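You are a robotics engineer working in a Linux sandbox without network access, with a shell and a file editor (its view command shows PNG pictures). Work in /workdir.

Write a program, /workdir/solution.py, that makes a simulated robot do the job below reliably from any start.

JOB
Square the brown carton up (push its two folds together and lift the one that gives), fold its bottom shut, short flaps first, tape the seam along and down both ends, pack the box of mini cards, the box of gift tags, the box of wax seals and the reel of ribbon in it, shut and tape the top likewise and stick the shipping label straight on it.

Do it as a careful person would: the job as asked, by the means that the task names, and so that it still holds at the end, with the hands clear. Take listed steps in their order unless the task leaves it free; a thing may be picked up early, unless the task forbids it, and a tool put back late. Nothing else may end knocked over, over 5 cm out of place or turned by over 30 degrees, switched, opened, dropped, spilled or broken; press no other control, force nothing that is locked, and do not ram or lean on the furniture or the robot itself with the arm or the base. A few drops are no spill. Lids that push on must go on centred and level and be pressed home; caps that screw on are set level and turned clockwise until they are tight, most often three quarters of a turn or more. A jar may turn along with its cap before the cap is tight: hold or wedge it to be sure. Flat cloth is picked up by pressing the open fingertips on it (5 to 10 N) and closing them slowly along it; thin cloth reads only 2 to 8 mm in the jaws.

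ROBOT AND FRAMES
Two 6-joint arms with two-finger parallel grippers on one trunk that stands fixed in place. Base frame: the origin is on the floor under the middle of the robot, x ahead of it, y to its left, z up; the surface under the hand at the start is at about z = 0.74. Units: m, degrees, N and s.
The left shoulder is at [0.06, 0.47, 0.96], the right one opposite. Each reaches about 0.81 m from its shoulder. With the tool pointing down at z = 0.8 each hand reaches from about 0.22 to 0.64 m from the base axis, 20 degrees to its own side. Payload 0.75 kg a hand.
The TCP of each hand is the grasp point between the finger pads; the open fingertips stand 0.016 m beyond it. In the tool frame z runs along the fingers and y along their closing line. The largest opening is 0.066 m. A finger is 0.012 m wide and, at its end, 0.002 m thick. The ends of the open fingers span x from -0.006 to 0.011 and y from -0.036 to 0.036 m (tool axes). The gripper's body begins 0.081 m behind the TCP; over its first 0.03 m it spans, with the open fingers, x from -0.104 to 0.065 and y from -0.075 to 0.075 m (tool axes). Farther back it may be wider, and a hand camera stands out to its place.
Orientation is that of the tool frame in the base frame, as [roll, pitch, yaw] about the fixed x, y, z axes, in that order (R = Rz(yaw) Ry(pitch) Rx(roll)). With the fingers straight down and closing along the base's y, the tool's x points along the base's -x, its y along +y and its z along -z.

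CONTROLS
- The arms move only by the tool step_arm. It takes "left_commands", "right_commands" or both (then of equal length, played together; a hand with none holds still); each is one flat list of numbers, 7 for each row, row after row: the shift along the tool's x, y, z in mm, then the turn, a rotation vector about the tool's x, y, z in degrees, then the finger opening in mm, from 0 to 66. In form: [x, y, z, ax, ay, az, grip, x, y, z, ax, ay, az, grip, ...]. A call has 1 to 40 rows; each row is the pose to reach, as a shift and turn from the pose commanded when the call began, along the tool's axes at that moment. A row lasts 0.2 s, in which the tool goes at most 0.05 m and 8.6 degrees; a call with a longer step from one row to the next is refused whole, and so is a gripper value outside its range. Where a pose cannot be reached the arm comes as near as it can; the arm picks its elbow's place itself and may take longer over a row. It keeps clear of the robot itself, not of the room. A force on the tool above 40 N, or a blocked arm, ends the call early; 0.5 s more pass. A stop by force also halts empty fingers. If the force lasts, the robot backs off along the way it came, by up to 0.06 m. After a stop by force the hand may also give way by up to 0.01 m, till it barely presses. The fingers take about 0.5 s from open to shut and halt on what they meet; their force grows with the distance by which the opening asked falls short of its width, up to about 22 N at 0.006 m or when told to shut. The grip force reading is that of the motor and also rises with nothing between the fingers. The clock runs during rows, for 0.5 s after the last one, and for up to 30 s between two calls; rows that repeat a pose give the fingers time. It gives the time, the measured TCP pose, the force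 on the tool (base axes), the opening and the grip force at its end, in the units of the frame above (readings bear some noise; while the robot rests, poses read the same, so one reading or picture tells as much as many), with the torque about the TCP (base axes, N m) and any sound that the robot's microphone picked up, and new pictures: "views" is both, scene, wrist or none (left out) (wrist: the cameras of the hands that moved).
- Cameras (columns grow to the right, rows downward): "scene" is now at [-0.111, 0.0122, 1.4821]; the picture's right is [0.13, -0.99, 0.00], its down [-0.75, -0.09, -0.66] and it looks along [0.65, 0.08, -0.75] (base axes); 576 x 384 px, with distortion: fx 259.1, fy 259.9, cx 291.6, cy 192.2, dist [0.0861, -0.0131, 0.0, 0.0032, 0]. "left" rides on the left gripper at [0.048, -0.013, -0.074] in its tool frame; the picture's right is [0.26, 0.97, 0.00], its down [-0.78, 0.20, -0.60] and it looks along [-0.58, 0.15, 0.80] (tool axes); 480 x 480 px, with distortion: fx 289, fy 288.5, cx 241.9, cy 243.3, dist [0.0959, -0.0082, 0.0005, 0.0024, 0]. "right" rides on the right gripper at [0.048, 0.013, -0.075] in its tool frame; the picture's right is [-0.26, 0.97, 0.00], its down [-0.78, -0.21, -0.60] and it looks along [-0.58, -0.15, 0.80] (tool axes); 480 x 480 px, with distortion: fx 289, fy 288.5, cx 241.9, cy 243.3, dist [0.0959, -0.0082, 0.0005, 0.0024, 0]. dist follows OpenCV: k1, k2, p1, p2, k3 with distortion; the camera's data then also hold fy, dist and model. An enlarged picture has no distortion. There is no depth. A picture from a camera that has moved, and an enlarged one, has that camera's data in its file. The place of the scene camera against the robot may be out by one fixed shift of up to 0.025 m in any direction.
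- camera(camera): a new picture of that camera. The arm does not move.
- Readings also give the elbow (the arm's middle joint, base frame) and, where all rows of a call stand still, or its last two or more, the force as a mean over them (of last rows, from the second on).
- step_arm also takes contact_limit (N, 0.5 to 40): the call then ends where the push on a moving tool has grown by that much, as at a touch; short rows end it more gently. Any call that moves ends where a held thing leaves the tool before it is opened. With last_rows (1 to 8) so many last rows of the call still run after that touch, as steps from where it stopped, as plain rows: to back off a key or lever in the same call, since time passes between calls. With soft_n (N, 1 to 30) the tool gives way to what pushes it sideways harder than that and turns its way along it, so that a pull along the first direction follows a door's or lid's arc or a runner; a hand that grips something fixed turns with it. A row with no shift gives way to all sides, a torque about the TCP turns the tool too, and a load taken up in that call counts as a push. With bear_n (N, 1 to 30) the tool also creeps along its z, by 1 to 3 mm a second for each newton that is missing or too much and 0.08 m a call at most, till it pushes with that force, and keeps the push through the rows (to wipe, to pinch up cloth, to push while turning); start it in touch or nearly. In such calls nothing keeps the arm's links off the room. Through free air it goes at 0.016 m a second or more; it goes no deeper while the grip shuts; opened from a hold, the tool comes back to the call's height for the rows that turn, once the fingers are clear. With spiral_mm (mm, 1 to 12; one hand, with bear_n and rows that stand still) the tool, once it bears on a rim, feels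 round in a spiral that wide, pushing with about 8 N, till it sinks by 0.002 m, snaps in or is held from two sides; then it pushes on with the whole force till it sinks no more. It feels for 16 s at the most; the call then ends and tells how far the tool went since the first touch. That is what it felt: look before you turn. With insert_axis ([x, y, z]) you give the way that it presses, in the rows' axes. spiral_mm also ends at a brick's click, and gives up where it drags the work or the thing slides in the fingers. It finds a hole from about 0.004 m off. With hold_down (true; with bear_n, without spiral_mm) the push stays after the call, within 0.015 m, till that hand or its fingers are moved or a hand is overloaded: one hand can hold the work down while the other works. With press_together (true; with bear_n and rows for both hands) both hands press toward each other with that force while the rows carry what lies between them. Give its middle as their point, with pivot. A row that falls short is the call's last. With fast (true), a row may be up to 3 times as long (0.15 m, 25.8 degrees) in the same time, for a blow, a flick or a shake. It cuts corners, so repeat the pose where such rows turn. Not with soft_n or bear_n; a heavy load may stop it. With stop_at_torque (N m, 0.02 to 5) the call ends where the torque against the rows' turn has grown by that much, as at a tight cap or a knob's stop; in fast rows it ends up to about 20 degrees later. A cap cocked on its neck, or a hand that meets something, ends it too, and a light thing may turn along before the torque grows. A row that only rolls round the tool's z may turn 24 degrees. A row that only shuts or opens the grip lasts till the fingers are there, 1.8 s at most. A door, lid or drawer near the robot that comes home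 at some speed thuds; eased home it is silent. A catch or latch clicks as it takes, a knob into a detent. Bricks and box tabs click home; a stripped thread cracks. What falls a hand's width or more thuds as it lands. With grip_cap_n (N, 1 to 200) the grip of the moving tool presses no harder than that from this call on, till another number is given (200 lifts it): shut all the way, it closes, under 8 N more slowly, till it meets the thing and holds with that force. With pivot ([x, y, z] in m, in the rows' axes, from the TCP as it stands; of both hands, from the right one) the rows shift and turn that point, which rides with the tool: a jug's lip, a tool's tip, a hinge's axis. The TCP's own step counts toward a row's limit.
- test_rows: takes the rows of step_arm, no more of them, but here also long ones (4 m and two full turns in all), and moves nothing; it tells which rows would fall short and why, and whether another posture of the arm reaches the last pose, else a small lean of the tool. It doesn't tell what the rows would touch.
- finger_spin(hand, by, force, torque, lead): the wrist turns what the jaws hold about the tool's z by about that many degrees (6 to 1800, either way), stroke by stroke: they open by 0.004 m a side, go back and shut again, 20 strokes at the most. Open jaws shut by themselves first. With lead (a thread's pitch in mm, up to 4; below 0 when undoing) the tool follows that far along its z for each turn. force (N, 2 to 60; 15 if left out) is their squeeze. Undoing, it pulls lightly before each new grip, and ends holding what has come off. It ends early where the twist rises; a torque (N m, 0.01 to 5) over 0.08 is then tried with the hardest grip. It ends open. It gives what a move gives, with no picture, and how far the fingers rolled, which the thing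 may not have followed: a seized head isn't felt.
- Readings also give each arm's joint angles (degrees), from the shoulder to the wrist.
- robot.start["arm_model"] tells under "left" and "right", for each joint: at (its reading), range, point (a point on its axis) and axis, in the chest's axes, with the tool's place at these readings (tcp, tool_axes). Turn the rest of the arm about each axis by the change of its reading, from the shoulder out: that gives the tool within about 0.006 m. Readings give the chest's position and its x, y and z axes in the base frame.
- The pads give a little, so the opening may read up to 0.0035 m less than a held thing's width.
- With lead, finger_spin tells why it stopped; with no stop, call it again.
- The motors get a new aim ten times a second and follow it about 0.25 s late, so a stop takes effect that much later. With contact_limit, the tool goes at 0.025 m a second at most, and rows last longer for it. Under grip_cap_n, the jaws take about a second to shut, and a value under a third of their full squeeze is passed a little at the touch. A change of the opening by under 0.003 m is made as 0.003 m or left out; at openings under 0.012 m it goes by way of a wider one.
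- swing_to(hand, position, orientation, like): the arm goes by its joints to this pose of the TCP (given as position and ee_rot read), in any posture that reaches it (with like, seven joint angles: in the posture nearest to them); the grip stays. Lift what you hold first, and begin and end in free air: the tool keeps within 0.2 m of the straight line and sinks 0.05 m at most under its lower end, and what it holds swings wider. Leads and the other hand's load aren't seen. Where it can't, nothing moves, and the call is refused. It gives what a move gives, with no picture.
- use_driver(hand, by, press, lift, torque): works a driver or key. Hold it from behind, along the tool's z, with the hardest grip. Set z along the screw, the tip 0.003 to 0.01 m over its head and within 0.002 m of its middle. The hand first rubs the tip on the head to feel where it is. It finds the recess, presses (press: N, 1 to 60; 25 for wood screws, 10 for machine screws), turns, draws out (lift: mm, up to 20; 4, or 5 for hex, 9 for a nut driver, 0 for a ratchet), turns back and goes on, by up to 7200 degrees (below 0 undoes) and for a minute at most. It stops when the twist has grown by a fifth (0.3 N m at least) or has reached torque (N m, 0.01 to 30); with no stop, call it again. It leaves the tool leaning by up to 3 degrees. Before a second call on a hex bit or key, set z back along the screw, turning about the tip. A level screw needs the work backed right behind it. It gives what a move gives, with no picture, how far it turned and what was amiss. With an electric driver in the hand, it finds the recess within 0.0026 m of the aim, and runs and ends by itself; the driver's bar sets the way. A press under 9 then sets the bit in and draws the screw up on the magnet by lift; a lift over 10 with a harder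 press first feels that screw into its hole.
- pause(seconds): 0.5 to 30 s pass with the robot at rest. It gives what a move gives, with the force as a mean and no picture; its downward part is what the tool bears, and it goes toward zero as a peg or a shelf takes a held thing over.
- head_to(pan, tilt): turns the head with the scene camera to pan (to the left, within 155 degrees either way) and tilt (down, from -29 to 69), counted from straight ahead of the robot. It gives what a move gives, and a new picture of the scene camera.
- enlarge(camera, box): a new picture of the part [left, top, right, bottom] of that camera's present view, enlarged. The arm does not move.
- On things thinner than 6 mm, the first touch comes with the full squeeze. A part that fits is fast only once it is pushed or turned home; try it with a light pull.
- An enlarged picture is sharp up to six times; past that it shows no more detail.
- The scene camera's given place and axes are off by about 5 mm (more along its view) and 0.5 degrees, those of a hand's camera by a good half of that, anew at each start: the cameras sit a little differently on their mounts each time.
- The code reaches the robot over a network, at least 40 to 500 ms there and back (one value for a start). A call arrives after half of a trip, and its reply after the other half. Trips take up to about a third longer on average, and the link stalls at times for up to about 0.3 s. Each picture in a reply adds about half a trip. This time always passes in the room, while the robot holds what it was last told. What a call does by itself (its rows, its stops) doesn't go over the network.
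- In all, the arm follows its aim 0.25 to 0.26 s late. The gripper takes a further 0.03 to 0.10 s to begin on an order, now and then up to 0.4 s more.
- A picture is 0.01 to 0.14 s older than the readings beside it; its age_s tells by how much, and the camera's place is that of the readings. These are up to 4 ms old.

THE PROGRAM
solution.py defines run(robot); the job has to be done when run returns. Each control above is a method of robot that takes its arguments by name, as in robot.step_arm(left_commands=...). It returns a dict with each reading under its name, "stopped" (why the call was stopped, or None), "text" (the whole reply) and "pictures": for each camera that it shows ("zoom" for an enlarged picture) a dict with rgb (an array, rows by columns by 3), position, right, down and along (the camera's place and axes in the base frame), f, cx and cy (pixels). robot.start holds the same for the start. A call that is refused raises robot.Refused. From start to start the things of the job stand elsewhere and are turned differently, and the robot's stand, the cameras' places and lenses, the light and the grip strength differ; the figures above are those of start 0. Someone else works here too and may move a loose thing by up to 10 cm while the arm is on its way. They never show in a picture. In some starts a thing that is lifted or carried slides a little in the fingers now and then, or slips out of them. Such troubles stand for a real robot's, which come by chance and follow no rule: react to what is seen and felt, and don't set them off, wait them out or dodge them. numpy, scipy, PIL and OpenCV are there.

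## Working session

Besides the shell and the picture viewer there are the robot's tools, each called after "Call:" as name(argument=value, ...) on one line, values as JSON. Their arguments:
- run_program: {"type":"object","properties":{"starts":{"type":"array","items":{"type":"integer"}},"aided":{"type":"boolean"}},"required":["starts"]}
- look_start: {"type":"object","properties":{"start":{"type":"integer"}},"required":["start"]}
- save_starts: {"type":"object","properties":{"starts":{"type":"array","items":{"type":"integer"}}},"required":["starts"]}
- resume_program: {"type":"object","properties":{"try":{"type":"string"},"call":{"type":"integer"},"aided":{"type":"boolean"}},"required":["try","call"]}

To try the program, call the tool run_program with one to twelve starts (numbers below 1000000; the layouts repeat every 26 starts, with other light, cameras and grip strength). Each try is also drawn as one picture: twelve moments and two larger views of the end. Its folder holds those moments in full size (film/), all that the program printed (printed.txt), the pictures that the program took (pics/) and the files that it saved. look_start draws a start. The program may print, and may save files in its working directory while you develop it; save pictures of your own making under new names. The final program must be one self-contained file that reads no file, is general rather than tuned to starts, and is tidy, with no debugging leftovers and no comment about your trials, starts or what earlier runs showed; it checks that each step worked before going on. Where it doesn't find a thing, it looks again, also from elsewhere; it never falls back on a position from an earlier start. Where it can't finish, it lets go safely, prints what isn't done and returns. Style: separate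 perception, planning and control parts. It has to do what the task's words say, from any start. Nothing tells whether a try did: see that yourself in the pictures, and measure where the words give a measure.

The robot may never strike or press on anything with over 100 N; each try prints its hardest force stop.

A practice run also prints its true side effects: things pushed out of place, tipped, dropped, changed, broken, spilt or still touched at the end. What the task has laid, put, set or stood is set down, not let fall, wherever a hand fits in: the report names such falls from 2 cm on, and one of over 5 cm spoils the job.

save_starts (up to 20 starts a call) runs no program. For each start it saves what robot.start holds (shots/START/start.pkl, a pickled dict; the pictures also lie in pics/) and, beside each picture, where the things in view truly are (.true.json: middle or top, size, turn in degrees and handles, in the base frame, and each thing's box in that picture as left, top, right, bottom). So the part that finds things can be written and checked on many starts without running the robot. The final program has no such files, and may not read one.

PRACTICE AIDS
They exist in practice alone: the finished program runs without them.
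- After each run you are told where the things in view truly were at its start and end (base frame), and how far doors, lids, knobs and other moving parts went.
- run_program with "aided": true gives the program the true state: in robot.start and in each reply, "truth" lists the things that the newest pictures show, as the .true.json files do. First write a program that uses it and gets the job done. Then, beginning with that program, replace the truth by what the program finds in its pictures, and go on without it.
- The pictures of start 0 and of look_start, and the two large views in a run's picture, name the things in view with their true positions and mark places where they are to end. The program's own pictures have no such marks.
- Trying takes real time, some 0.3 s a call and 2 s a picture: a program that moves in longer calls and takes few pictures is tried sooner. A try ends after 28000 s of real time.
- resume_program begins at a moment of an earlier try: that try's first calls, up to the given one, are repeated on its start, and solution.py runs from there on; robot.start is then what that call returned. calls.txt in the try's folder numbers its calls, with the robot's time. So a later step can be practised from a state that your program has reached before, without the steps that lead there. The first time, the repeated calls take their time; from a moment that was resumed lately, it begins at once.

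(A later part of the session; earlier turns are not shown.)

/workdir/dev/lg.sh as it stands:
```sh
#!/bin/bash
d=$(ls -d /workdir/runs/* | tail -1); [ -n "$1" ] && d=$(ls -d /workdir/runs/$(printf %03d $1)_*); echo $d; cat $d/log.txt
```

Call:
resume_program(try="020_start16", call=71, aided=true)

```text
start 16: the program ran to its end; ended at 134 s after 19 calls; force stops 0; side effects: none; picture: runs/023_start16/film.png
truly, at the start (base frame, m): brown carton middle [0.44, 0.0, 0.741], turned -90.0 degrees; box of mini cards middle [0.299, 0.243, 0.757], turned -88.0 degrees; brown carton inside top [0.395, 0.0, 0.813], turned -90.0 degrees; box of gift tags middle [0.345, 0.384, 0.754], turned -103.0 degrees; box of wax seals middle [0.606, 0.231, 0.755], turned -131.0 degrees; reel of ribbon middle [0.492, 0.278, 0.754], turned -41.0 degrees; shipping label middle [0.648, -0.27, 0.815], turned -90.0 degrees; brown carton back bottom flap middle [0.355, -0.14, 0.75], turned to 0.0 degrees (shut 90.0, open 0.0); brown carton front bottom flap middle [0.355, 0.0, 0.741], turned to 0.0 degrees (shut 90.0, open 0.0); brown carton back wall middle [0.44, -0.14, 0.75], turned to 178.0 degrees (shut 90.0, open 0.0); brown carton left bottom flap middle [0.358, 0.03, 0.747], turned to 0.0 degrees (shut 90.0, open 0.0); brown carton left wall middle [0.44, 0.03, 0.747], turned to 2.0 degrees (shut 90.0, open 0.0); brown carton back top flap middle [0.525, -0.14, 0.75], turned to 0.0 degrees (shut 90.0, open 0.0); brown carton front top flap middle [0.525, 0.0, 0.741], turned to 0.0 degrees (shut 90.0, open 0.0); brown carton left top flap middle [0.522, 0.03, 0.747], turned to 0.0 degrees (shut 90.0, open 0.0); blue tape gun middle [0.474, -0.416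, 0.769], turned 10.0 degrees
truly, at the end (base frame, m): brown carton middle [0.333, -0.009, 0.86], turned -91.0 degrees; box of mini cards middle [0.299, 0.243, 0.757], turned -88.0 degrees; brown carton inside top [0.404, -0.011, 0.905], turned -91.0 degrees; box of gift tags middle [0.345, 0.384, 0.754], turned -103.0 degrees; box of wax seals middle [0.606, 0.231, 0.755], turned -131.0 degrees; reel of ribbon middle [0.493, 0.297, 0.754], turned -41.0 degrees; shipping label middle [0.648, -0.27, 0.815], turned -90.0 degrees; brown carton left bottom flap middle [0.405, 0.053, 0.91], turned to 85.4 degrees (shut 90.0, open 0.0); brown carton right bottom flap middle [0.404, -0.08, 0.915], turned to 77.4 degrees (shut 90.0, open 0.0); brown carton left wall middle [0.407, 0.088, 0.86], turned to 87.7 degrees (shut 90.0, open 0.0); brown carton right wall middle [0.402, -0.115, 0.86], turned to 87.7 degrees (shut 90.0, open 0.0); brown carton front bottom flap middle [0.334, -0.009, 0.946], turned to 1.3 degrees (shut 90.0, open 0.0); brown carton back bottom flap middle [0.477, -0.018, 0.946], turned to -1.4 degrees (shut 90.0, open 0.0); brown carton left top flap middle [0.407, 0.088, 0.778], turned to -0.0 degrees (shut 90.0, open 0.0); brown carton back wall middle [0.476, -0.018, 0.86], turned to 92.3 degrees (shut 90.0, open 0.0); brown carton right top flap middle [0.401, -0.115, 0.778], turned to -0.0 degrees (shut 90.0, open 0.0)
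truly, parts that move: brown carton back bottom flap turns from 90 (shut) to 0 (open) degrees: 0 at the start, -3.2 to 1.2 on the way, -1.4 at the end; brown carton front bottom flap turns from 90 (shut) to 0 (open) degrees: 0 at the start, -0.5 to 3.7 on the way, 1.3 at the end; brown carton back wall turns from 90 (shut) to 0 (open) degrees: 178 at the start, 90.8 to 178 on the way, 92.3 at the end; brown carton left bottom flap turns from 90 (shut) to 0 (open) degrees: 0 at the start, 0 to 148.5 on the way, 85.4 at the end; brown carton left wall turns from 90 (shut) to 0 (open) degrees: 2 at the start, 2 to 89.2 on the way, 87.7 at the end; brown carton back top flap turns from 90 (shut) to 0 (open) degrees: 0 at the start, 0 to 0 on the way, 0 at the end; brown carton front top flap turns from 90 (shut) to 0 (open) degrees: 0 at the start, 0 to 9.9 on the way, 9.9 at the end; brown carton left top flap turns from 90 (shut) to 0 (open) degrees: 0 at the start, 0 to 0 on the way, -0 at the end
```

```bash
cd /workdir && dev/lg.sh | cut -c1-125; dev/mm.py 4 0.6 - L8
```

```text
/workdir/runs/023_start16
P([ 0.4095 -0.0144  0.86  ] z[-0. -0. -1.] x[-0.02 -1.    0.  ]) 89.2
free carton [0.338, -0.011, 0.86] -91.0 90 bw=91.2 lb=82.5 lw=88.8 rb=65.8 rw=88.8
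[ 36.  16.  79.  17.  74. 122.]
[ 33.  11.  86.  17.  72. 121.]
#77 t=113.0 90 l p=[0.4108, 0.0532, 0.9149] err=[0.0, 0.9, -2.4] rerr=[0.0, 0.2, 0.0] F=[-2.8, 5.0, 4.5] w=0.0 gf=18.1 q=[47,
#77 t=113.0 90 r p=[0.4073, -0.083, 0.9164] err=[-0.8, -1.9, -0.9] rerr=[0.0, 0.3, 0.1] F=[1.1, -0.8, 5.1] w=0.0 gf=26.0 q=[4
90 carton [0.338, -0.011, 0.86] -91.0 90 bw=91.4 lb=108.7 lw=88.6 rb=92.2 rw=88.6
#79 t=114.6 0.035 l p=[0.4116, 0.0545, 0.9109] err=[0.7, -2.0, 18.3] rerr=[-2.0, -0.4, 0.1] F=[3.6, -0.7, 26.6] w=0.0 gf=17.8
#79 t=114.6 0.035 r p=[0.4093, -0.0844, 0.9069] err=[1.3, 0.9, 14.3] rerr=[1.5, -0.6, 0.2] F=[1.3, -2.0, 20.7] w=0.0 gf=26.3 
0.035 carton [0.338, -0.011, 0.86] -91.0 90 bw=91.5 lb=112.5 lw=88.5 rb=106.8 rw=88.5
#81 t=115.9 0.02 l p=[0.4058, 0.0563, 0.9116] err=[-5.4, -15.2, 19.0] rerr=[-3.2, -0.3, 2.2] F=[10.6, -22.9, 26.3] w=0.0 gf=1
#81 t=115.9 0.02 r p=[0.4032, -0.0865, 0.9061] err=[-4.5, 13.8, 13.5] rerr=[2.3, -1.1, 1.3] F=[7.2, 18.0, 20.0] w=0.0 gf=25.8
0.02 carton [0.332, -0.011, 0.86] -91.0 90 bw=91.9 lb=113.1 lw=88.1 rb=108.4 rw=88.1
#83 t=117.2 0.005 l p=[0.3984, 0.064, 0.9102] err=[-13.1, -22.5, 17.6] rerr=[-3.4, 0.3, 2.8] F=[7.3, -27.1, 24.5] w=0.0 gf=18
#83 t=117.2 0.005 r p=[0.3983, -0.0924, 0.904] err=[-9.1, 22.9, 11.4] rerr=[2.6, -1.1, 2.1] F=[10.2, 27.2, 15.9] w=0.0 gf=25.
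0.005 carton [0.326, -0.008, 0.859] -91.0 90 bw=93.0 lb=119.9 lw=86.9 rb=115.5 rw=86.9
#85 t=118.5 -0.005 l p=[0.4012, 0.0769, 0.9059] err=[-10.5, -19.6, 13.3] rerr=[-2.9, 0.0, 1.3] F=[8.1, -23.8, 20.9] w=0.0 gf=
#85 t=118.5 -0.005 r p=[0.4013, -0.1091, 0.8995] err=[-5.9, 16.2, 6.9] rerr=[1.6, -0.8, 2.2] F=[10.7, 20.7, 13.9] w=0.0 gf=26
-0.005 carton [0.324, -0.007, 0.859] -92.0 90 Bb=-3.2 bw=94.1 fb=3.5 lb=148.5 lw=85.9 rb=146.3 rw=85.9
free carton [0.333, -0.009, 0.86] -91.0 90 bw=92.3 lb=85.4 lw=87.7 rb=77.4 rw=87.7
10s carton [0.333, -0.009, 0.86] -91.0 90 bw=92.3 lb=85.4 lw=87.7 rb=77.4 rw=87.7
wall 63 s, sim 133.7
/workdir/runs/023_start16 8 (1380, 460)
```

View /workdir/out/m.png

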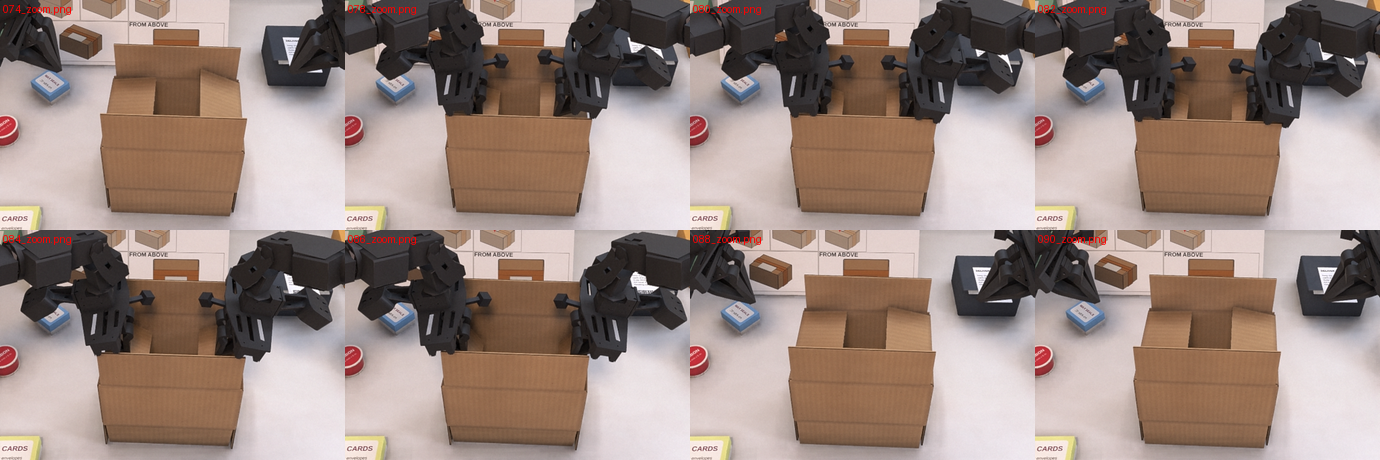

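```bash
cd /workdir; ls; cat dev/base.py
```

```text
__pycache__
dev
exp
out
pics
runs
shots
solution.py
start0
import numpy as np
import cv2
from scipy.spatial.transform import Rotation, Slerp

X, Y, Z = np.eye(3)


def vec(*a):
    return np.array(a, float)


def unit(v):
    v = np.asarray(v, float)
    return v / np.linalg.norm(v)


def rot(axis, degrees):
    return Rotation.from_rotvec(unit(axis) * np.radians(degrees)).as_matrix()


def rotvec(R):
    return np.degrees(Rotation.from_matrix(R).as_rotvec())


def from_rotvec(v):
    return Rotation.from_rotvec(np.radians(v)).as_matrix()


def wrap(a, period=360.0):
    return (a + period / 2) % period - period / 2


def heading(degrees):
    a = np.radians(degrees)
    return vec(np.cos(a), np.sin(a), 0)


def bearing(v):
    return np.degrees(np.arctan2(v[1], v[0]))


def tool_axes(z, x=None, y=None):
    """Tool orientation with the fingers along z and x (or y) as near as can be to the given way."""
    z = unit(z)
    if x is not None:
        y = unit(np.cross(z, x))
    else:
        y = unit(y - z * (np.asarray(y) @ z))
    return np.column_stack([np.cross(y, z), y, z])


class Pose:
    def __init__(self, p, R=None):
        self.p = np.array(p, float)
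        self.R = np.eye(3) if R is None else np.array(R, float)

    def __matmul__(self, other):
        if isinstance(other, Pose):
            return Pose(self.p + self.R @ other.p, self.R @ other.R)
        return self.p + np.asarray(other, float) @ self.R.T

    def inv(self):
        return Pose(-self.R.T @ self.p, self.R.T)

    def shifted(self, d):
        return Pose(self.p + d, self.R)

    def turned(self, axis, degrees, about=None):
        R = rot(axis, degrees)
        about = self.p if about is None else about
        return Pose(about + R @ (self.p - about), R @ self.R)

    def toward(self, other, s):
        return Pose(self.p + s * (other.p - self.p), self.R @ from_rotvec(s * rotvec(self.R.T @ other.R)))

    def __repr__(self):
        return 'P(%s z%s x%s)' % (np.round(self.p, 4), np.round(self.R[:, 2], 3), np.round(self.R[:, 0], 3))


SHOULDER = {'left': vec(0.06, 0.47, 0.9601), 'right': vec(0.06, -0.47, 0.9601)}
SIGN = {'left': -1.0, 'right': 1.0}
UPPER, UPPER_BEND, FORE, HAND = 0.3059, 11.3, 0.30, 0.1997
LIMITS = np.array([[-175, 175], [-104, 70], [2, 178], [-175, 175], [-105, 126], [-175, 175]], float)


def chain(side, q):
    """Frames along the arm for joint angles q (the six that move): elbow, wrist and tool."""
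    s = SIGN[side]
    R1 = rot(Z, s * q[0])
    elbow = SHOULDER[side] + R1 @ rot(Y, q[1] + UPPER_BEND) @ (UPPER * Z)
    R3 = R1 @ rot(Y, q[1] + q[2])
    wrist = elbow + R3 @ (FORE * Z)
    R6 = R3 @ rot(Z, s * q[3]) @ rot(Y, q[4]) @ rot(Z, s * q[5])
    return elbow, wrist, Pose(wrist + HAND * R6[:, 2], R6)


def solve(side, pose, flip=False):
    """Joint angles for a tool pose, or None when the wrist is out of reach."""
    s = SIGN[side]
    w = pose.p - HAND * pose.R[:, 2] - SHOULDER[side]
    r, d = np.hypot(w[0], w[1]), np.linalg.norm(w)
    if not abs(UPPER - FORE) < d < UPPER + FORE:
        return None
    lean = np.degrees(np.arctan2(r, w[2]) - np.arccos((UPPER ** 2 + d * d - FORE ** 2) / (2 * UPPER * d)))
    bend = 180 - np.degrees(np.arccos((UPPER ** 2 + FORE ** 2 - d * d) / (2 * UPPER * FORE)))
    q0, q1, q2 = s * bearing(w), lean - UPPER_BEND, bend + UPPER_BEND
    M = (rot(Z, s * q0) @ rot(Y, q1 + q2)).T @ pose.R
    q4 = np.degrees(np.arccos(np.clip(M[2, 2], -1, 1)))
    q3, q5 = np.degrees(np.arctan2(M[1, 2], M[0, 2])), np.degrees(np.arctan2(M[2, 1], -M[2, 0]))
    if flip:
        q3, q4, q5 = wrap(q3 + 180), -q4, wrap(q5 + 180)
    return vec(q0, q1, q2, s * q3, q4, s * q5)
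```

```bash
cd /workdir; cat dev/motion.py dev/camera.py dev/dbg.py; cat dev/mk.sh dev/lg.sh; cat dev/mm.py
```

```text
class Rig:
    """The robot, with the commanded pose of each hand kept in the base frame."""

    def __init__(self, robot):
        self.robot = robot
        self.last = robot.start
        self.cmd = {s: self.read(s) for s in SHOULDER}
        self.grip = {s: 1000 * self.last[s + '_grip_width'] for s in SHOULDER}

    def read(self, side):
        R = Rotation.from_euler('xyz', self.last[side + '_ee_rot'], degrees=True).as_matrix()
        return Pose(self.last[side + '_position'], R)

    def joints(self, side):
        return np.delete(np.array(self.last[side + '_joint angles'], float), 2)

    def force(self, side):
        return np.array(self.last[side + '_force'], float)

    def width(self, side):
        return self.last[side + '_grip_width']

    def call(self, name, **args):
        reply = getattr(self.robot, name)(**args)
        if 'left_position' in reply:
            self.last = reply
        return reply

    def swing(self, side, pose, like=None):
        args = dict(hand=side, position=[float(v) for v in pose.p],
                    orientation=[float(v) for v in Rotation.from_matrix(pose.R).as_euler('xyz', degrees=True)])
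        if like is not None:
            args['like'] = [float(v) for v in np.insert(like, 2, 0.0)]
        reply = self.call('swing_to', **args)
        self.cmd[side] = pose
        return reply

    def play(self, tracks, **options):
        """Sends rows: tracks maps a side to a list of (pose, opening), one for each row."""
        n = len(next(iter(tracks.values())))
        reply = None
        for i in range(0, n, 40):
            args = {}
            for side, track in tracks.items():
                back, rows = self.cmd[side].inv(), []
                for pose, grip in track[i:i + 40]:
                    d = back @ pose
                    rows += [*(1000 * d.p), *rotvec(d.R), float(np.clip(grip, 0, 66))]
                args[side + '_commands'] = [round(float(v), 3) for v in rows]
            reply = self.call('step_arm', **args, **options)
            for side, track in tracks.items():
                self.cmd[side], self.grip[side] = track[i:i + 40][-1]
            if 'out of reach' in reply['text']:
                raise RuntimeError('out of reach')
            if reply['stopped']:
                for side in tracks:
                    self.cmd[side] = self.read(side)
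                break
        return reply

    def go(self, left=None, right=None, speed=0.15, spin=35.0, grip=None, rest=0, **options):
        """Moves one or both hands through way points, which are reached together."""
        ways = {s: (w if isinstance(w, list) else [w]) for s, w in (('left', left), ('right', right)) if w is not None}
        grips = {s: (grip.get(s) if isinstance(grip, dict) else grip) for s in ways}
        grips = {s: self.grip[s] if g is None else g for s, g in grips.items()}
        legs = max(len(w) for w in ways.values())
        ways = {s: [self.cmd[s]] + w + [w[-1]] * (legs - len(w)) for s, w in ways.items()}
        cost = [max(max(np.linalg.norm(w[i + 1].p - w[i].p) / (0.2 * speed),
                        np.linalg.norm(rotvec(w[i].R.T @ w[i + 1].R)) / (0.2 * spin), 1e-3) for w in ways.values())
                for i in range(legs)]
        if min(cost) > 0.999 or legs == 1:
            stops = np.concatenate([i + np.arange(1, np.ceil(c) + 1) / np.ceil(c) for i, c in enumerate(cost)])
        else:
            total = np.concatenate([[0], np.cumsum(cost)])
            stops = np.interp(np.linspace(0, total[-1], int(np.ceil(total[-1])) + 1)[1:], total, np.arange(legs + 1))
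        stops = list(stops) + [legs] * rest
        tracks = {}
        for s, w in ways.items():
            at = [min(int(t), legs - 1) for t in stops]
            tracks[s] = [(w[i].toward(w[i + 1], t - i), grips[s]) for i, t in zip(at, stops)]
        return self.play(tracks, **options)

    def jaws(self, side, opening, **options):
        return self.play({side: [(self.cmd[side], opening)] * 2}, **options)
class View:
    """A picture with its camera."""

    def __init__(self, picture):
        self.rgb = np.asarray(picture['rgb'])
        axes = np.column_stack([picture['right'], picture['down'], picture['along']])
        self.pose = Pose(picture['position'], Rotation.from_matrix(axes).as_matrix())
        self.K = np.array([[picture['f'], 0, picture['cx']], [0, picture.get('fy', picture['f']), picture['cy']], [0, 0, 1]])
        self.dist = np.array(picture.get('dist', np.zeros(5)), float)

    def project(self, points):
        P = self.pose.inv() @ np.asarray(points, float)
        depth = np.maximum(P[..., 2], 1e-4)
        x, y = P[..., 0] / depth, P[..., 1] / depth
        k1, k2, p1, p2, k3 = self.dist
        r2 = np.minimum(x * x + y * y, 4.0)
        gain = 1 + r2 * (k1 + r2 * (k2 + r2 * k3))
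        u = x * gain + 2 * p1 * x * y + p2 * (r2 + 2 * x * x)
        v = y * gain + p1 * (r2 + 2 * y * y) + 2 * p2 * x * y
        return np.stack([self.K[0, 0] * u + self.K[0, 2], self.K[1, 1] * v + self.K[1, 2]], -1)

    def rays(self, pixels):
        px = np.asarray(pixels, float)
        xy = cv2.undistortPoints(px.reshape(-1, 1, 2), self.K, self.dist).reshape(-1, 2)
        d = np.column_stack([xy, np.ones(len(xy))]) @ self.pose.R.T
        return (d / np.linalg.norm(d, axis=1, keepdims=True)).reshape(px.shape[:-1] + (3,))

    def on_plane(self, pixels, point, normal=Z):
        d = self.rays(pixels)
        return self.pose.p + d * (((point - self.pose.p) @ normal) / (d @ normal))[..., None]

    def at_height(self, pixels, z):
        return self.on_plane(pixels, z * Z)
import os, json, pickle, builtins, warnings, time, traceback
warnings.filterwarnings('ignore')
np.set_printoptions(precision=4,suppress=True,linewidth=200)
def print(*a,**k):
    with open('log.txt','a') as f: builtins.print(*a,file=f)
def truth_of(reply):
    return {t['name']: t for t in (reply.get('truth') or [])}
def f3(v): return np.round(np.asarray(v,float),4).tolist()
class DRig(Rig):
    """Rig with logging, and with its state saved at each call so that tries can be resumed."""
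    def __init__(self, robot, resume=None):
        super().__init__(robot)
        os.makedirs('pic',exist_ok=True); self.trace=[]; self.n=0; self.truth=truth_of(robot.start); self.mem={}; self.verbose=True
        if resume:
            run,call=resume
            st=pickle.load(open(f'/workdir/runs/{run}/state.pkl','rb'))[call]
            self.cmd={s:Pose(*st['cmd'][s]) for s in st['cmd']}; self.grip=st['grip']; self.n=call; self.mem=st['mem']
            self.truth={**st['truth'],**self.truth}
        self.states={}
        if resume: self.states={k:v for k,v in pickle.load(open(f'/workdir/runs/{run}/state.pkl','rb')).items() if k<=call}
    def snap(self):
        self.states[self.n]=pickle.loads(pickle.dumps(dict(cmd={s:(p.p,p.R) for s,p in self.cmd.items()},grip=dict(self.grip),truth=self.truth,mem=self.mem)))
    def dump(self):
        self.snap(); pickle.dump(self.states,open('state.pkl','wb')); pickle.dump(self.trace,open('trace.pkl','wb'))
        if self.trace: print('wall',round(self.trace[-1]['wall']-self.trace[0]['wall']),'s, sim',self.last['t'])
    def call(self,name,**a):
        self.snap()
        r=super().call(name,**a); self.n+=1
        self.truth.update(truth_of(r))
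        extra=[l for l in r['text'].split('\n') if not l.startswith(('left_','right_','chest','head pan','t:'))]
        extra=[l[:110] for l in extra if l!='taken' and 'joints allow' not in l and not l.startswith(('stops so far','stopped in'))]
        self.trace.append(dict(n=self.n,name=name,args=a,reply={k:v for k,v in r.items() if k!='pictures'},wall=time.time()))
        for c,p in (r.get('pictures') or {}).items():
            cv2.imwrite(f'pic/{self.n:03d}_{c}.png',p['rgb'][...,::-1]); self.trace[-1].setdefault('pics',{})[c]={k:v for k,v in p.items() if k!='rgb'}
        if r.get('truth'): self.last_truth=r
        if (extra and name!='enlarge') or r.get('stopped'): print(f'  #{self.n} {name} stopped={str(r.get("stopped"))[:90]} {extra}')
        return r
    def show(self,tag='',sides=('left','right')):
        for s in sides:
            m=self.read(s); c=self.cmd[s]
            print(f'#{self.n} t={self.last["t"]} {tag} {s[0]} p={f3(m.p)} err={np.round(1000*(m.p-c.p),1).tolist()} rerr={np.round(rotvec(m.R@c.R.T),1).tolist()} F={self.last[s+"_force"]} w={self.width(s)} gf={self.last[s+"_gripper_force"]} q={self.joints(s).round().astype(int).tolist()}')
    def zoom(self,P,size,camera='scene'):
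        if getattr(self,'scene',None) is None: self.scene=View(self.call('camera',camera='scene')['pictures']['scene'])
        v=self.scene
        c=v.project(P); h=size/np.linalg.norm(P-v.pose.p)*v.K[0,0]/2
        r=self.call('enlarge',camera='scene',box=[int(c[0]-1.5*h),int(c[1]-h),int(c[0]+1.5*h),int(c[1]+h)])
        return View(r['pictures']['zoom'])
    def head(self,pan,tilt):
        self.scene=View(self.call('head_to',pan=pan,tilt=tilt)['pictures']['scene']); return self.scene
    def cam(self,c): return View(self.call('camera',camera=c)['pictures'][c])
    def parts(self,tag=''):
        T=truth_of(self.last_truth) if hasattr(self,'last_truth') else self.truth
        c=T.get('brown carton',{})
        print(tag,'carton',c.get('centre'),c.get('yaw'),c.get('tilt'),' '.join(f"{''.join(w[0] for w in k[13:].split()[:2]).replace('bb','Bb').replace('bt','Bt')}={t['now']}" for k,t in sorted(T.items()) if 'now' in t and (t['now']>2 or t['now']<-2)))
def pm(side,p,pitch=90,az=None,roll=0):
    """pose with the fingers pitched down by pitch toward azimuth az (default: away from the shoulder); roll 0 has the hand camera underneath"""
    p=np.array(p,float)
    if az is None: az=bearing(p-SHOULDER[side])
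    return Pose(p,rot(Z,az)@rot(Y,90+pitch)@rot(Z,roll))

def experiment(fn,resume=None):
    def run(robot):
        g=DRig(robot,resume)
        try: fn(g)
        except Exception: print(traceback.format_exc())
        finally: g.dump()
    return run
def tipat(side,p,pitch,az,roll=0,tip=vec(0.0025,0,0.016)):
    P=pm(side,p,pitch,az,roll); return P.shifted(-P.R@tip)
def reach(g,side,P,n=2,**k):
    """go to P, then correct by the readings"""
    g.go(**{side:P},**k)
    for i in range(n):
        m=g.read(side); c=g.cmd[side]
        g.go(**{side:Pose(c.p+(P.p-m.p),P.R@m.R.T@c.R)},rest=1)
def gun_log(g,tag):
    t=g.truth['blue tape gun']; print(tag,'gun',t['centre'],t['yaw'],t['tilt'],t.get('handles'),'in tool',f3(g.read('right').inv()@t['centre']),f3(g.read('right').inv()@t['handles'][0]))
def gun_in_tool(g):
    t=g.truth['blue tape gun']; Ti=g.read('right').inv()
    c=Ti@t['centre']; h=Ti@t['handles'][0]-c
    z=unit(np.cross(-h,Y)); R=rot(z,-np.degrees(np.arctan2(0.019,0.0937))); x=R@unit(-h)
    return Pose(c,np.column_stack([x,np.cross(z,x),z]))
ROLLER=vec(0.1415,-0.0505,0.0)
def gun_pose(roller,m_az,beta):
    """gun pose with its roller there, running toward m_az, handle leaning forward by beta"""
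    m=heading(m_az); b=np.radians(beta); x=-(Z*np.cos(b)+m*np.sin(b)); z=np.cross(Z,m)
    R=np.column_stack([x,np.cross(z,x),z]); return Pose(roller-R@ROLLER,R)
def press_down(g,targets,over=0.014,keep=0.003):
    """targets: side->pose at the expected surface; returns side->pose (command) that rests lightly on it"""
    g.go(**{s:P.shifted(-over*Z) for s,P in targets.items()},speed=0.05,rest=1)
    dz={s:g.read(s).p[2]-P.p[2] for s,P in targets.items()}
    g.show('press',list(targets))
    g.go(**{s:P.shifted((dz[s]-keep)*Z) for s,P in targets.items()},speed=0.05)
    return {s:dz[s]-keep for s in dz}
def T3(g,name): return np.array(g.truth['brown carton'+name]['centre'])
def true_carton(g):
    """frame at the body's centre: x left->right wall, y toward the front wall, z toward the top"""
    T=truth_of(g.last_truth); c=T['brown carton']; F=np.array(c['centre'])
    ax=lambda n: unit(T['brown carton '+n]['axis']) if 'brown carton '+n in T else None
    ez=None
    for n,s in (('left wall',-1),('back wall',-1),('right wall',-1)):
        if ax(n) is not None: ez=s*ax(n); break
    ex=None
    for n,s in (('back bottom flap',1),('front bottom flap',-1),('back top flap',-1),('front top flap',1)):
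        if ax(n) is not None: ex=s*ax(n); break
    if ex is None: ex=heading(c['yaw'])
    ex=unit(ex-ez*(ex@ez)); ey=np.cross(ez,ex)
    w=[T['brown carton '+n]['now'] for n in ('left wall','right wall') if 'brown carton '+n in T] or [180-T['brown carton back wall']['now']]
    a=np.radians(w[0])
    return Pose(F-0.0715*np.sin(a)*ey+0.07*np.cos(a)*ex,np.column_stack([ex,ey,ez])),w[0]
TIP=vec(0.0025,0,0.016)
def hand(p,z,x=None,y=None):
    R=tool_axes(z,x=x,y=y); return Pose(p-R@TIP,R)
def check(side,poses,tag=''):
    for i,P in enumerate(poses):
        q=solve(side,P)
        if q is None or (q<LIMITS[:,0]).any() or (q>LIMITS[:,1]).any(): print('  !!',tag,side,i,P,None if q is None else q.round())
#!/bin/bash
# usage: mk.sh experiment.py
cd /workdir; cat dev/base.py dev/motion.py dev/camera.py dev/dbg.py "$@" > solution.py; python3 -m py_compile solution.py
#!/bin/bash
d=$(ls -d /workdir/runs/* | tail -1); [ -n "$1" ] && d=$(ls -d /workdir/runs/$(printf %03d $1)_*); echo $d; cat $d/log.txt
#!/usr/bin/env python3
"""mm.py cols scale run item... : montage of pictures of a run (items: call numbers or globs)"""
import sys,glob,os
sys.path.insert(0,'/workdir/dev')
from PIL import Image, ImageDraw
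cols=int(sys.argv[1]); sc=float(sys.argv[2]); run=sys.argv[3]
d=sorted(glob.glob('/workdir/runs/*'))[-1] if run=='-' else glob.glob(f'/workdir/runs/{int(run):03d}_*')[0]
ps=[]
allp=sorted(glob.glob(d+'/pic/*.png'))
for it in sys.argv[4:]:
    if it.isdigit(): ps+=sorted(glob.glob(f'{d}/pic/{int(it):03d}_*.png'))
    elif it[0]=='L': ps+=allp[-int(it[1:]):]
    elif '-' in it and it.replace('-','').isdigit():
        a,b=map(int,it.split('-')); ps+=[p for p in allp if a<=int(os.path.basename(p).split('_')[0])<=b]
    else: ps+=sorted(glob.glob(f'{d}/{it}'))
ims=[Image.open(p).convert('RGB') for p in ps]
h=int(384*sc); w=int(576*sc)
if all(i.width==i.height for i in ims): w=h=int(480*sc)
ims=[i.resize((min(w,int(i.width*h/i.height)),min(h,int(i.height*w/i.width))),Image.LANCZOS) for i in ims]
M=Image.new('RGB',(w*cols,h*((len(ims)+cols-1)//cols)))
for k,i in enumerate(ims):
    M.paste(i,((k%cols)*w,(k//cols)*h)); ImageDraw.Draw(M).text(((k%cols)*w+3,(k//cols)*h+3),os.path.basename(ps[k]),fill=(255,0,0))
M.save('/workdir/out/m.png'); print(d,len(ims),M.size)
```

```bash
cd /workdir; for f in e8 e9 e11 e14 e16 e17; do echo "#### $f"; cat exp/$f.py; done; ls exp runs
```

```text
#### e8
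def main(g):
    c=g.truth['brown carton']; yaw=c['yaw']; ex=heading(yaw); C=vec(*c['centre'][:2],0.74); ez=heading(yaw+90)
    Lf=C-0.1*ex; H=C+0.1*ex; Rf=C+0.24*ex
    g.head(0,48)
    lp=lambda d,z: tipat('left',Lf-d*ex+z*Z,50,yaw)
    rp=lambda p,pitch=65: tipat('right',p,pitch,yaw+180)
    def look(tag): g.zoom(C+0.05*Z,0.33); g.parts(tag)
    g.go(left=[lp(0.03,0.12),lp(0.03,0.03)],right=[rp(Rf+0.03*ex+z*Z) for z in (0.12,0.03)],grip=50)
    dz=press_down(g,dict(left=lp(0.03,0),right=rp(Rf+0.03*ex))); print(dz)
    g.go(left=lp(-0.008,dz['left']),right=rp(Rf-0.012*ex+dz['right']*Z),speed=0.04); g.show('push'); look('push')
    arc=lambda a,r=0.128,pitch=65: rp(H+r*(np.cos(np.radians(a))*ex+np.sin(np.radians(a))*Z)+(dz['right']+0.002)*Z,pitch)
    g.go(right=[arc(a) for a in (10,20,30,40,50)]+[arc(60,0.124),arc(70,0.12)],speed=0.08); look('70')
    if g.truth['brown carton left wall']['now']<30: return
    c=g.truth['brown carton']; yaw=c['yaw']; ex=heading(yaw); C=vec(*c['centre'][:2],0.74); H=C+0.1*ex; Lf=C-0.1*ex
    g.go(left=tipat('left',Lf-0.002*ex+dz['left']*Z,30,yaw),speed=0.05)
    g.go(right=[arc(a,0.118) for a in (80,90,100,110,120)],speed=0.08); look('120'); g.show('120')
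    g.go(right=[arc(a,0.118) for a in (110,100,90,80,70,60)],speed=0.08); look('rel')
    g.go(right=[arc(a,0.118) for a in (70,80,90,100,110,120)]+[arc(130,0.122),arc(140,0.125)],speed=0.08); look('140'); g.show('140')
    g.go(right=[arc(130,0.122)]+[arc(a,0.118) for a in (120,110,100,90,80,70,60)],speed=0.08); look('rel')
    g.call('pause',seconds=5); look('5s')
run=experiment(main)
#### e9
def main(g):
    c=g.truth['brown carton']; yaw=c['yaw']; ex=heading(yaw); C=vec(*c['centre'][:2],0.74); H=C+0.1*ex
    g.head(0,48)
    c=g.truth['brown carton']; C=vec(*c['centre'][:2],0.74); H=C+0.1*ex
    def look(tag): g.zoom(C+0.05*Z,0.36); g.parts(tag)
    rp=lambda p,pitch=65: tipat('right',p,pitch,yaw+180)
    arc=lambda a,r=0.118,pitch=65: rp(H+r*(np.cos(np.radians(a))*ex+np.sin(np.radians(a))*Z),pitch)
    L=g.cmd['left']
    g.go(left=[L.shifted(-0.1*ex+0.02*Z),L.shifted(-0.2*ex+0.15*Z)],speed=0.1); look('left off')
    g.go(right=[arc(a,0.122) for a in (125,135,145)],speed=0.05); look('145'); g.show('145',['right'])
    R=g.cmd['right']
    g.go(right=[R.shifted(0.02*ex+0.04*Z),R.shifted(0.12*ex+0.1*Z),R.shifted(0.25*ex+0.12*Z)],speed=0.1); look('rel')
    g.call('pause',seconds=10); look('10s')
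run=experiment(main,('012_start16',10))
#### e11
def main(g):
    g.head(0,44)
    C,w=true_carton(g); print(C,w)
    def look(tag): g.zoom(vec(0.42,0,0.86),0.42); g.parts(tag)
    def pinch(C,back,pitch,off=35):
        ex,ey,ez=C.R.T; z=ez*np.cos(np.radians(off))-ex*np.sin(np.radians(off))
        Rf=rot(ex,-pitch) if (rot(ex,-pitch)@ez)@ey>0 else rot(ex,pitch)
        R=Rf@tool_axes(z,x=ez); h=C@vec(0,-0.0715,-0.05)
        return Pose(h-Rf@ez*0.056-back*R[:,2],R)
    W=[pinch(C,0.08,15).shifted(0.08*Z),pinch(C,0.06,10),pinch(C,0,10)]; check('right',W); print([solve('right',P).round().tolist() for P in W])
    g.go(right=W,left=pm('left',(0.3,0.35,1.05)),grip=50); g.show('pre',['right']); look('pre')
    g.jaws('right',0); g.show('shut',['right']); look('shut')
    ex=C.R[:,0]; goal=vec(0.40,0.0,0.74+0.12)
    def at(t):
        Q=C.turned(ex,-90*t); a=np.radians(90*t)
        Q.p=C.p+(goal-C.p)*t; Q.p[2]=0.74+0.073*np.cos(a)+0.12*np.sin(a)+0.03*min(1,3*t)
        return Q
    W=[pinch(at(t),0,10-10*t) for t in np.linspace(0,1,10)]; check('right',W); print([solve('right',P).round().tolist() for P in W[::3]])
    g.go(right=W[:4],speed=0.1); look('30')
    g.go(right=W[4:7],speed=0.1); look('60')
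    g.go(right=W[7:],speed=0.1); look('90'); g.show('up',['right']); print(true_carton(g))
    g.go(right=W[-1].shifted(-0.033*Z),speed=0.04); g.show('down',['right']); look('down')
    g.jaws('right',40); Q=at(1).shifted(-0.03*Z)
    g.go(right=[pinch(Q,0.05,0),pinch(Q,0.15,0)]); look('free'); print(true_carton(g))
run=experiment(main,('013_start16',16))
#### e14
def main(g):
    g.head(0,42)
    g.go(right=g.cmd['right'].shifted(-0.008*Z),speed=0.04); g.cam('scene')
    C,w=true_carton(g); print(C,w)
    def look(tag): g.zoom(C.p+0.04*Z,0.36); g.parts(tag)
    SG=dict(left=-1,right=1)
    def frame():
        H={s:T3(g,f' {s} wall')*vec(1,1,0)+0.907*Z for s in SG}; return H,unit(H['right']-H['left'])
    H,ex=frame(); ey=np.cross(-Z,ex)
    def at(s,a,r=0.052,gap=0.004,pitch=None,y=0):
        i=-SG[s]*ex; c,n=np.cos(np.radians(a)),np.sin(np.radians(a))
        p=np.radians(np.interp(a,[0,90,140],[30,42,68]) if pitch is None else pitch)
        return hand(H[s]+r*(Z*c+i*n)+gap*(Z*n-i*c)-0.006*Z+y*ey,i*np.cos(p)-Z*np.sin(p),x=-Z-i)
    s='left'; y=-0.025
    g.go(left=[at(s,0,0.13,0.05,y=y),at(s,0,gap=0.03,y=y)],grip=0)
    for a in (10,25,45,70,95):
        g.go(left=at(s,a,y=y),speed=0.05); g.show(f'{a}',[s]); look(f'{a}')
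    g.go(left=[at(s,a,y=y) for a in (70,50,30,10,-10)],speed=0.1); look('rel')
    g.jaws('right',40); R=g.cmd['right']
    g.go(right=[R.shifted(-0.06*R.R[:,2]),at('right',0,0.15,0.06),at('right',0,gap=0.03)]); look('free')
    H,ex=frame()
    g.go(**{s:at(s,0,gap=0.02) for s in SG},grip=0)
    for a in (20,45,70,90):
        g.go(**{s:at(s,a) for s in SG},speed=0.05); g.show(f'{a}'); look(f'{a}')
        if true_carton(g)[1]<60: return
run=experiment(main,('015_start16',28))
#### e16
def main(g):
    g.head(0,42)
    C,w=true_carton(g); print(C,w)
    def look(tag): g.zoom(C.p+0.04*Z,0.33); g.parts(tag)
    SG=dict(left=-1,right=1); ex,ey,_=C.R.T
    def at(s,a,r=0.05,gap=0.004):
        i=-SG[s]*ey; c,n=np.cos(np.radians(a)),np.sin(np.radians(a))
        H=C@vec(0,SG[s]*0.0715,-0.051)
        return tipat(s,H+r*(Z*c+i*n)+gap*(Z*n-i*c)-0.006*Z,dict(left=32,right=45)[s],dict(left=-92,right=60)[s])
    g.go(**{s:[g.cmd[s].shifted(SG[s]*0.05*ex+0.05*Z),at(s,0,0.13,0.03).shifted(SG[s]*0.1*ex)] for s in SG}); look('free')
    W={s:[at(s,0,0.12,0.035),at(s,0,gap=0.03)] for s in SG}
    for s in W: check(s,W[s])
    g.go(**W); look('pre')
    for a in (15,30,45,65,90):
        g.go(**{s:at(s,a) for s in SG},speed=0.05); g.show(f'{a}'); look(f'{a}')
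run=experiment(main,('020_start16',69))
#### e17
def main(g):
    g.head(0,42)
    C,w=true_carton(g); print(C,w)
    def look(tag): g.zoom(C.p+0.04*Z,0.36); g.parts(tag)
    SG=dict(left=-1,right=1); ex,ey,_=C.R.T
    H={s:C@vec(SG[s]*0.1015,0,-0.047) for s in SG}
    def at(s,inn,up,pitch,roll=-1):
        i=-SG[s]*ex; p=np.radians(pitch)
        return hand(H[s]+inn*i+up*Z,i*np.cos(p)-Z*np.sin(p),x=roll*(-Z-i))
    g.go(**{s:[g.cmd[s].shifted(SG[s]*0.05*ex+0.05*Z),at(s,-0.06,0.1,60,1)] for s in SG}); look('free')
    for s in SG:
        P=at(s,-0.05,0.1,70); print(solve(s,P).round()); g.swing(s,P,like=solve(s,P))
    g.go(**{s:[at(s,0.04,0.06,75),at(s,0.04,-0.005,80)] for s in SG},speed=0.08); g.show('90'); look('90')
    for inn,up in ((0.035,-0.03),(0.02,-0.03),(0.005,-0.03),(-0.005,-0.03)):
        g.go(**{s:at(s,inn,up,83) for s in SG},speed=0.05); g.show(f'{inn}'); look(f'{inn}')
    g.go(**{s:[at(s,0.03,-0.02,80),at(s,0.03,0.06,75),at(s,-0.06,0.1,60)] for s in SG},speed=0.08); look('free')
    g.call('pause',seconds=10); look('10s')
run=experiment(main,('020_start16',71))
exp:
e1.py
e10.py
e11.py
e12.py
e13.py
e14.py
e15.py
e16.py
e17.py
e2.py
e3.py
e4.py
e5.py
e6.py
e7.py
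e8.py
e9.py

runs:
003_start0
004_start0
005_start5
006_start5
007_start5
008_start5
009_start5
010_start5
011_start16
012_start16
013_start16
014_start16
015_start16
016_start16
017_start16
018_start16
019_start16
020_start16
021_start16
022_start16
023_start16
```

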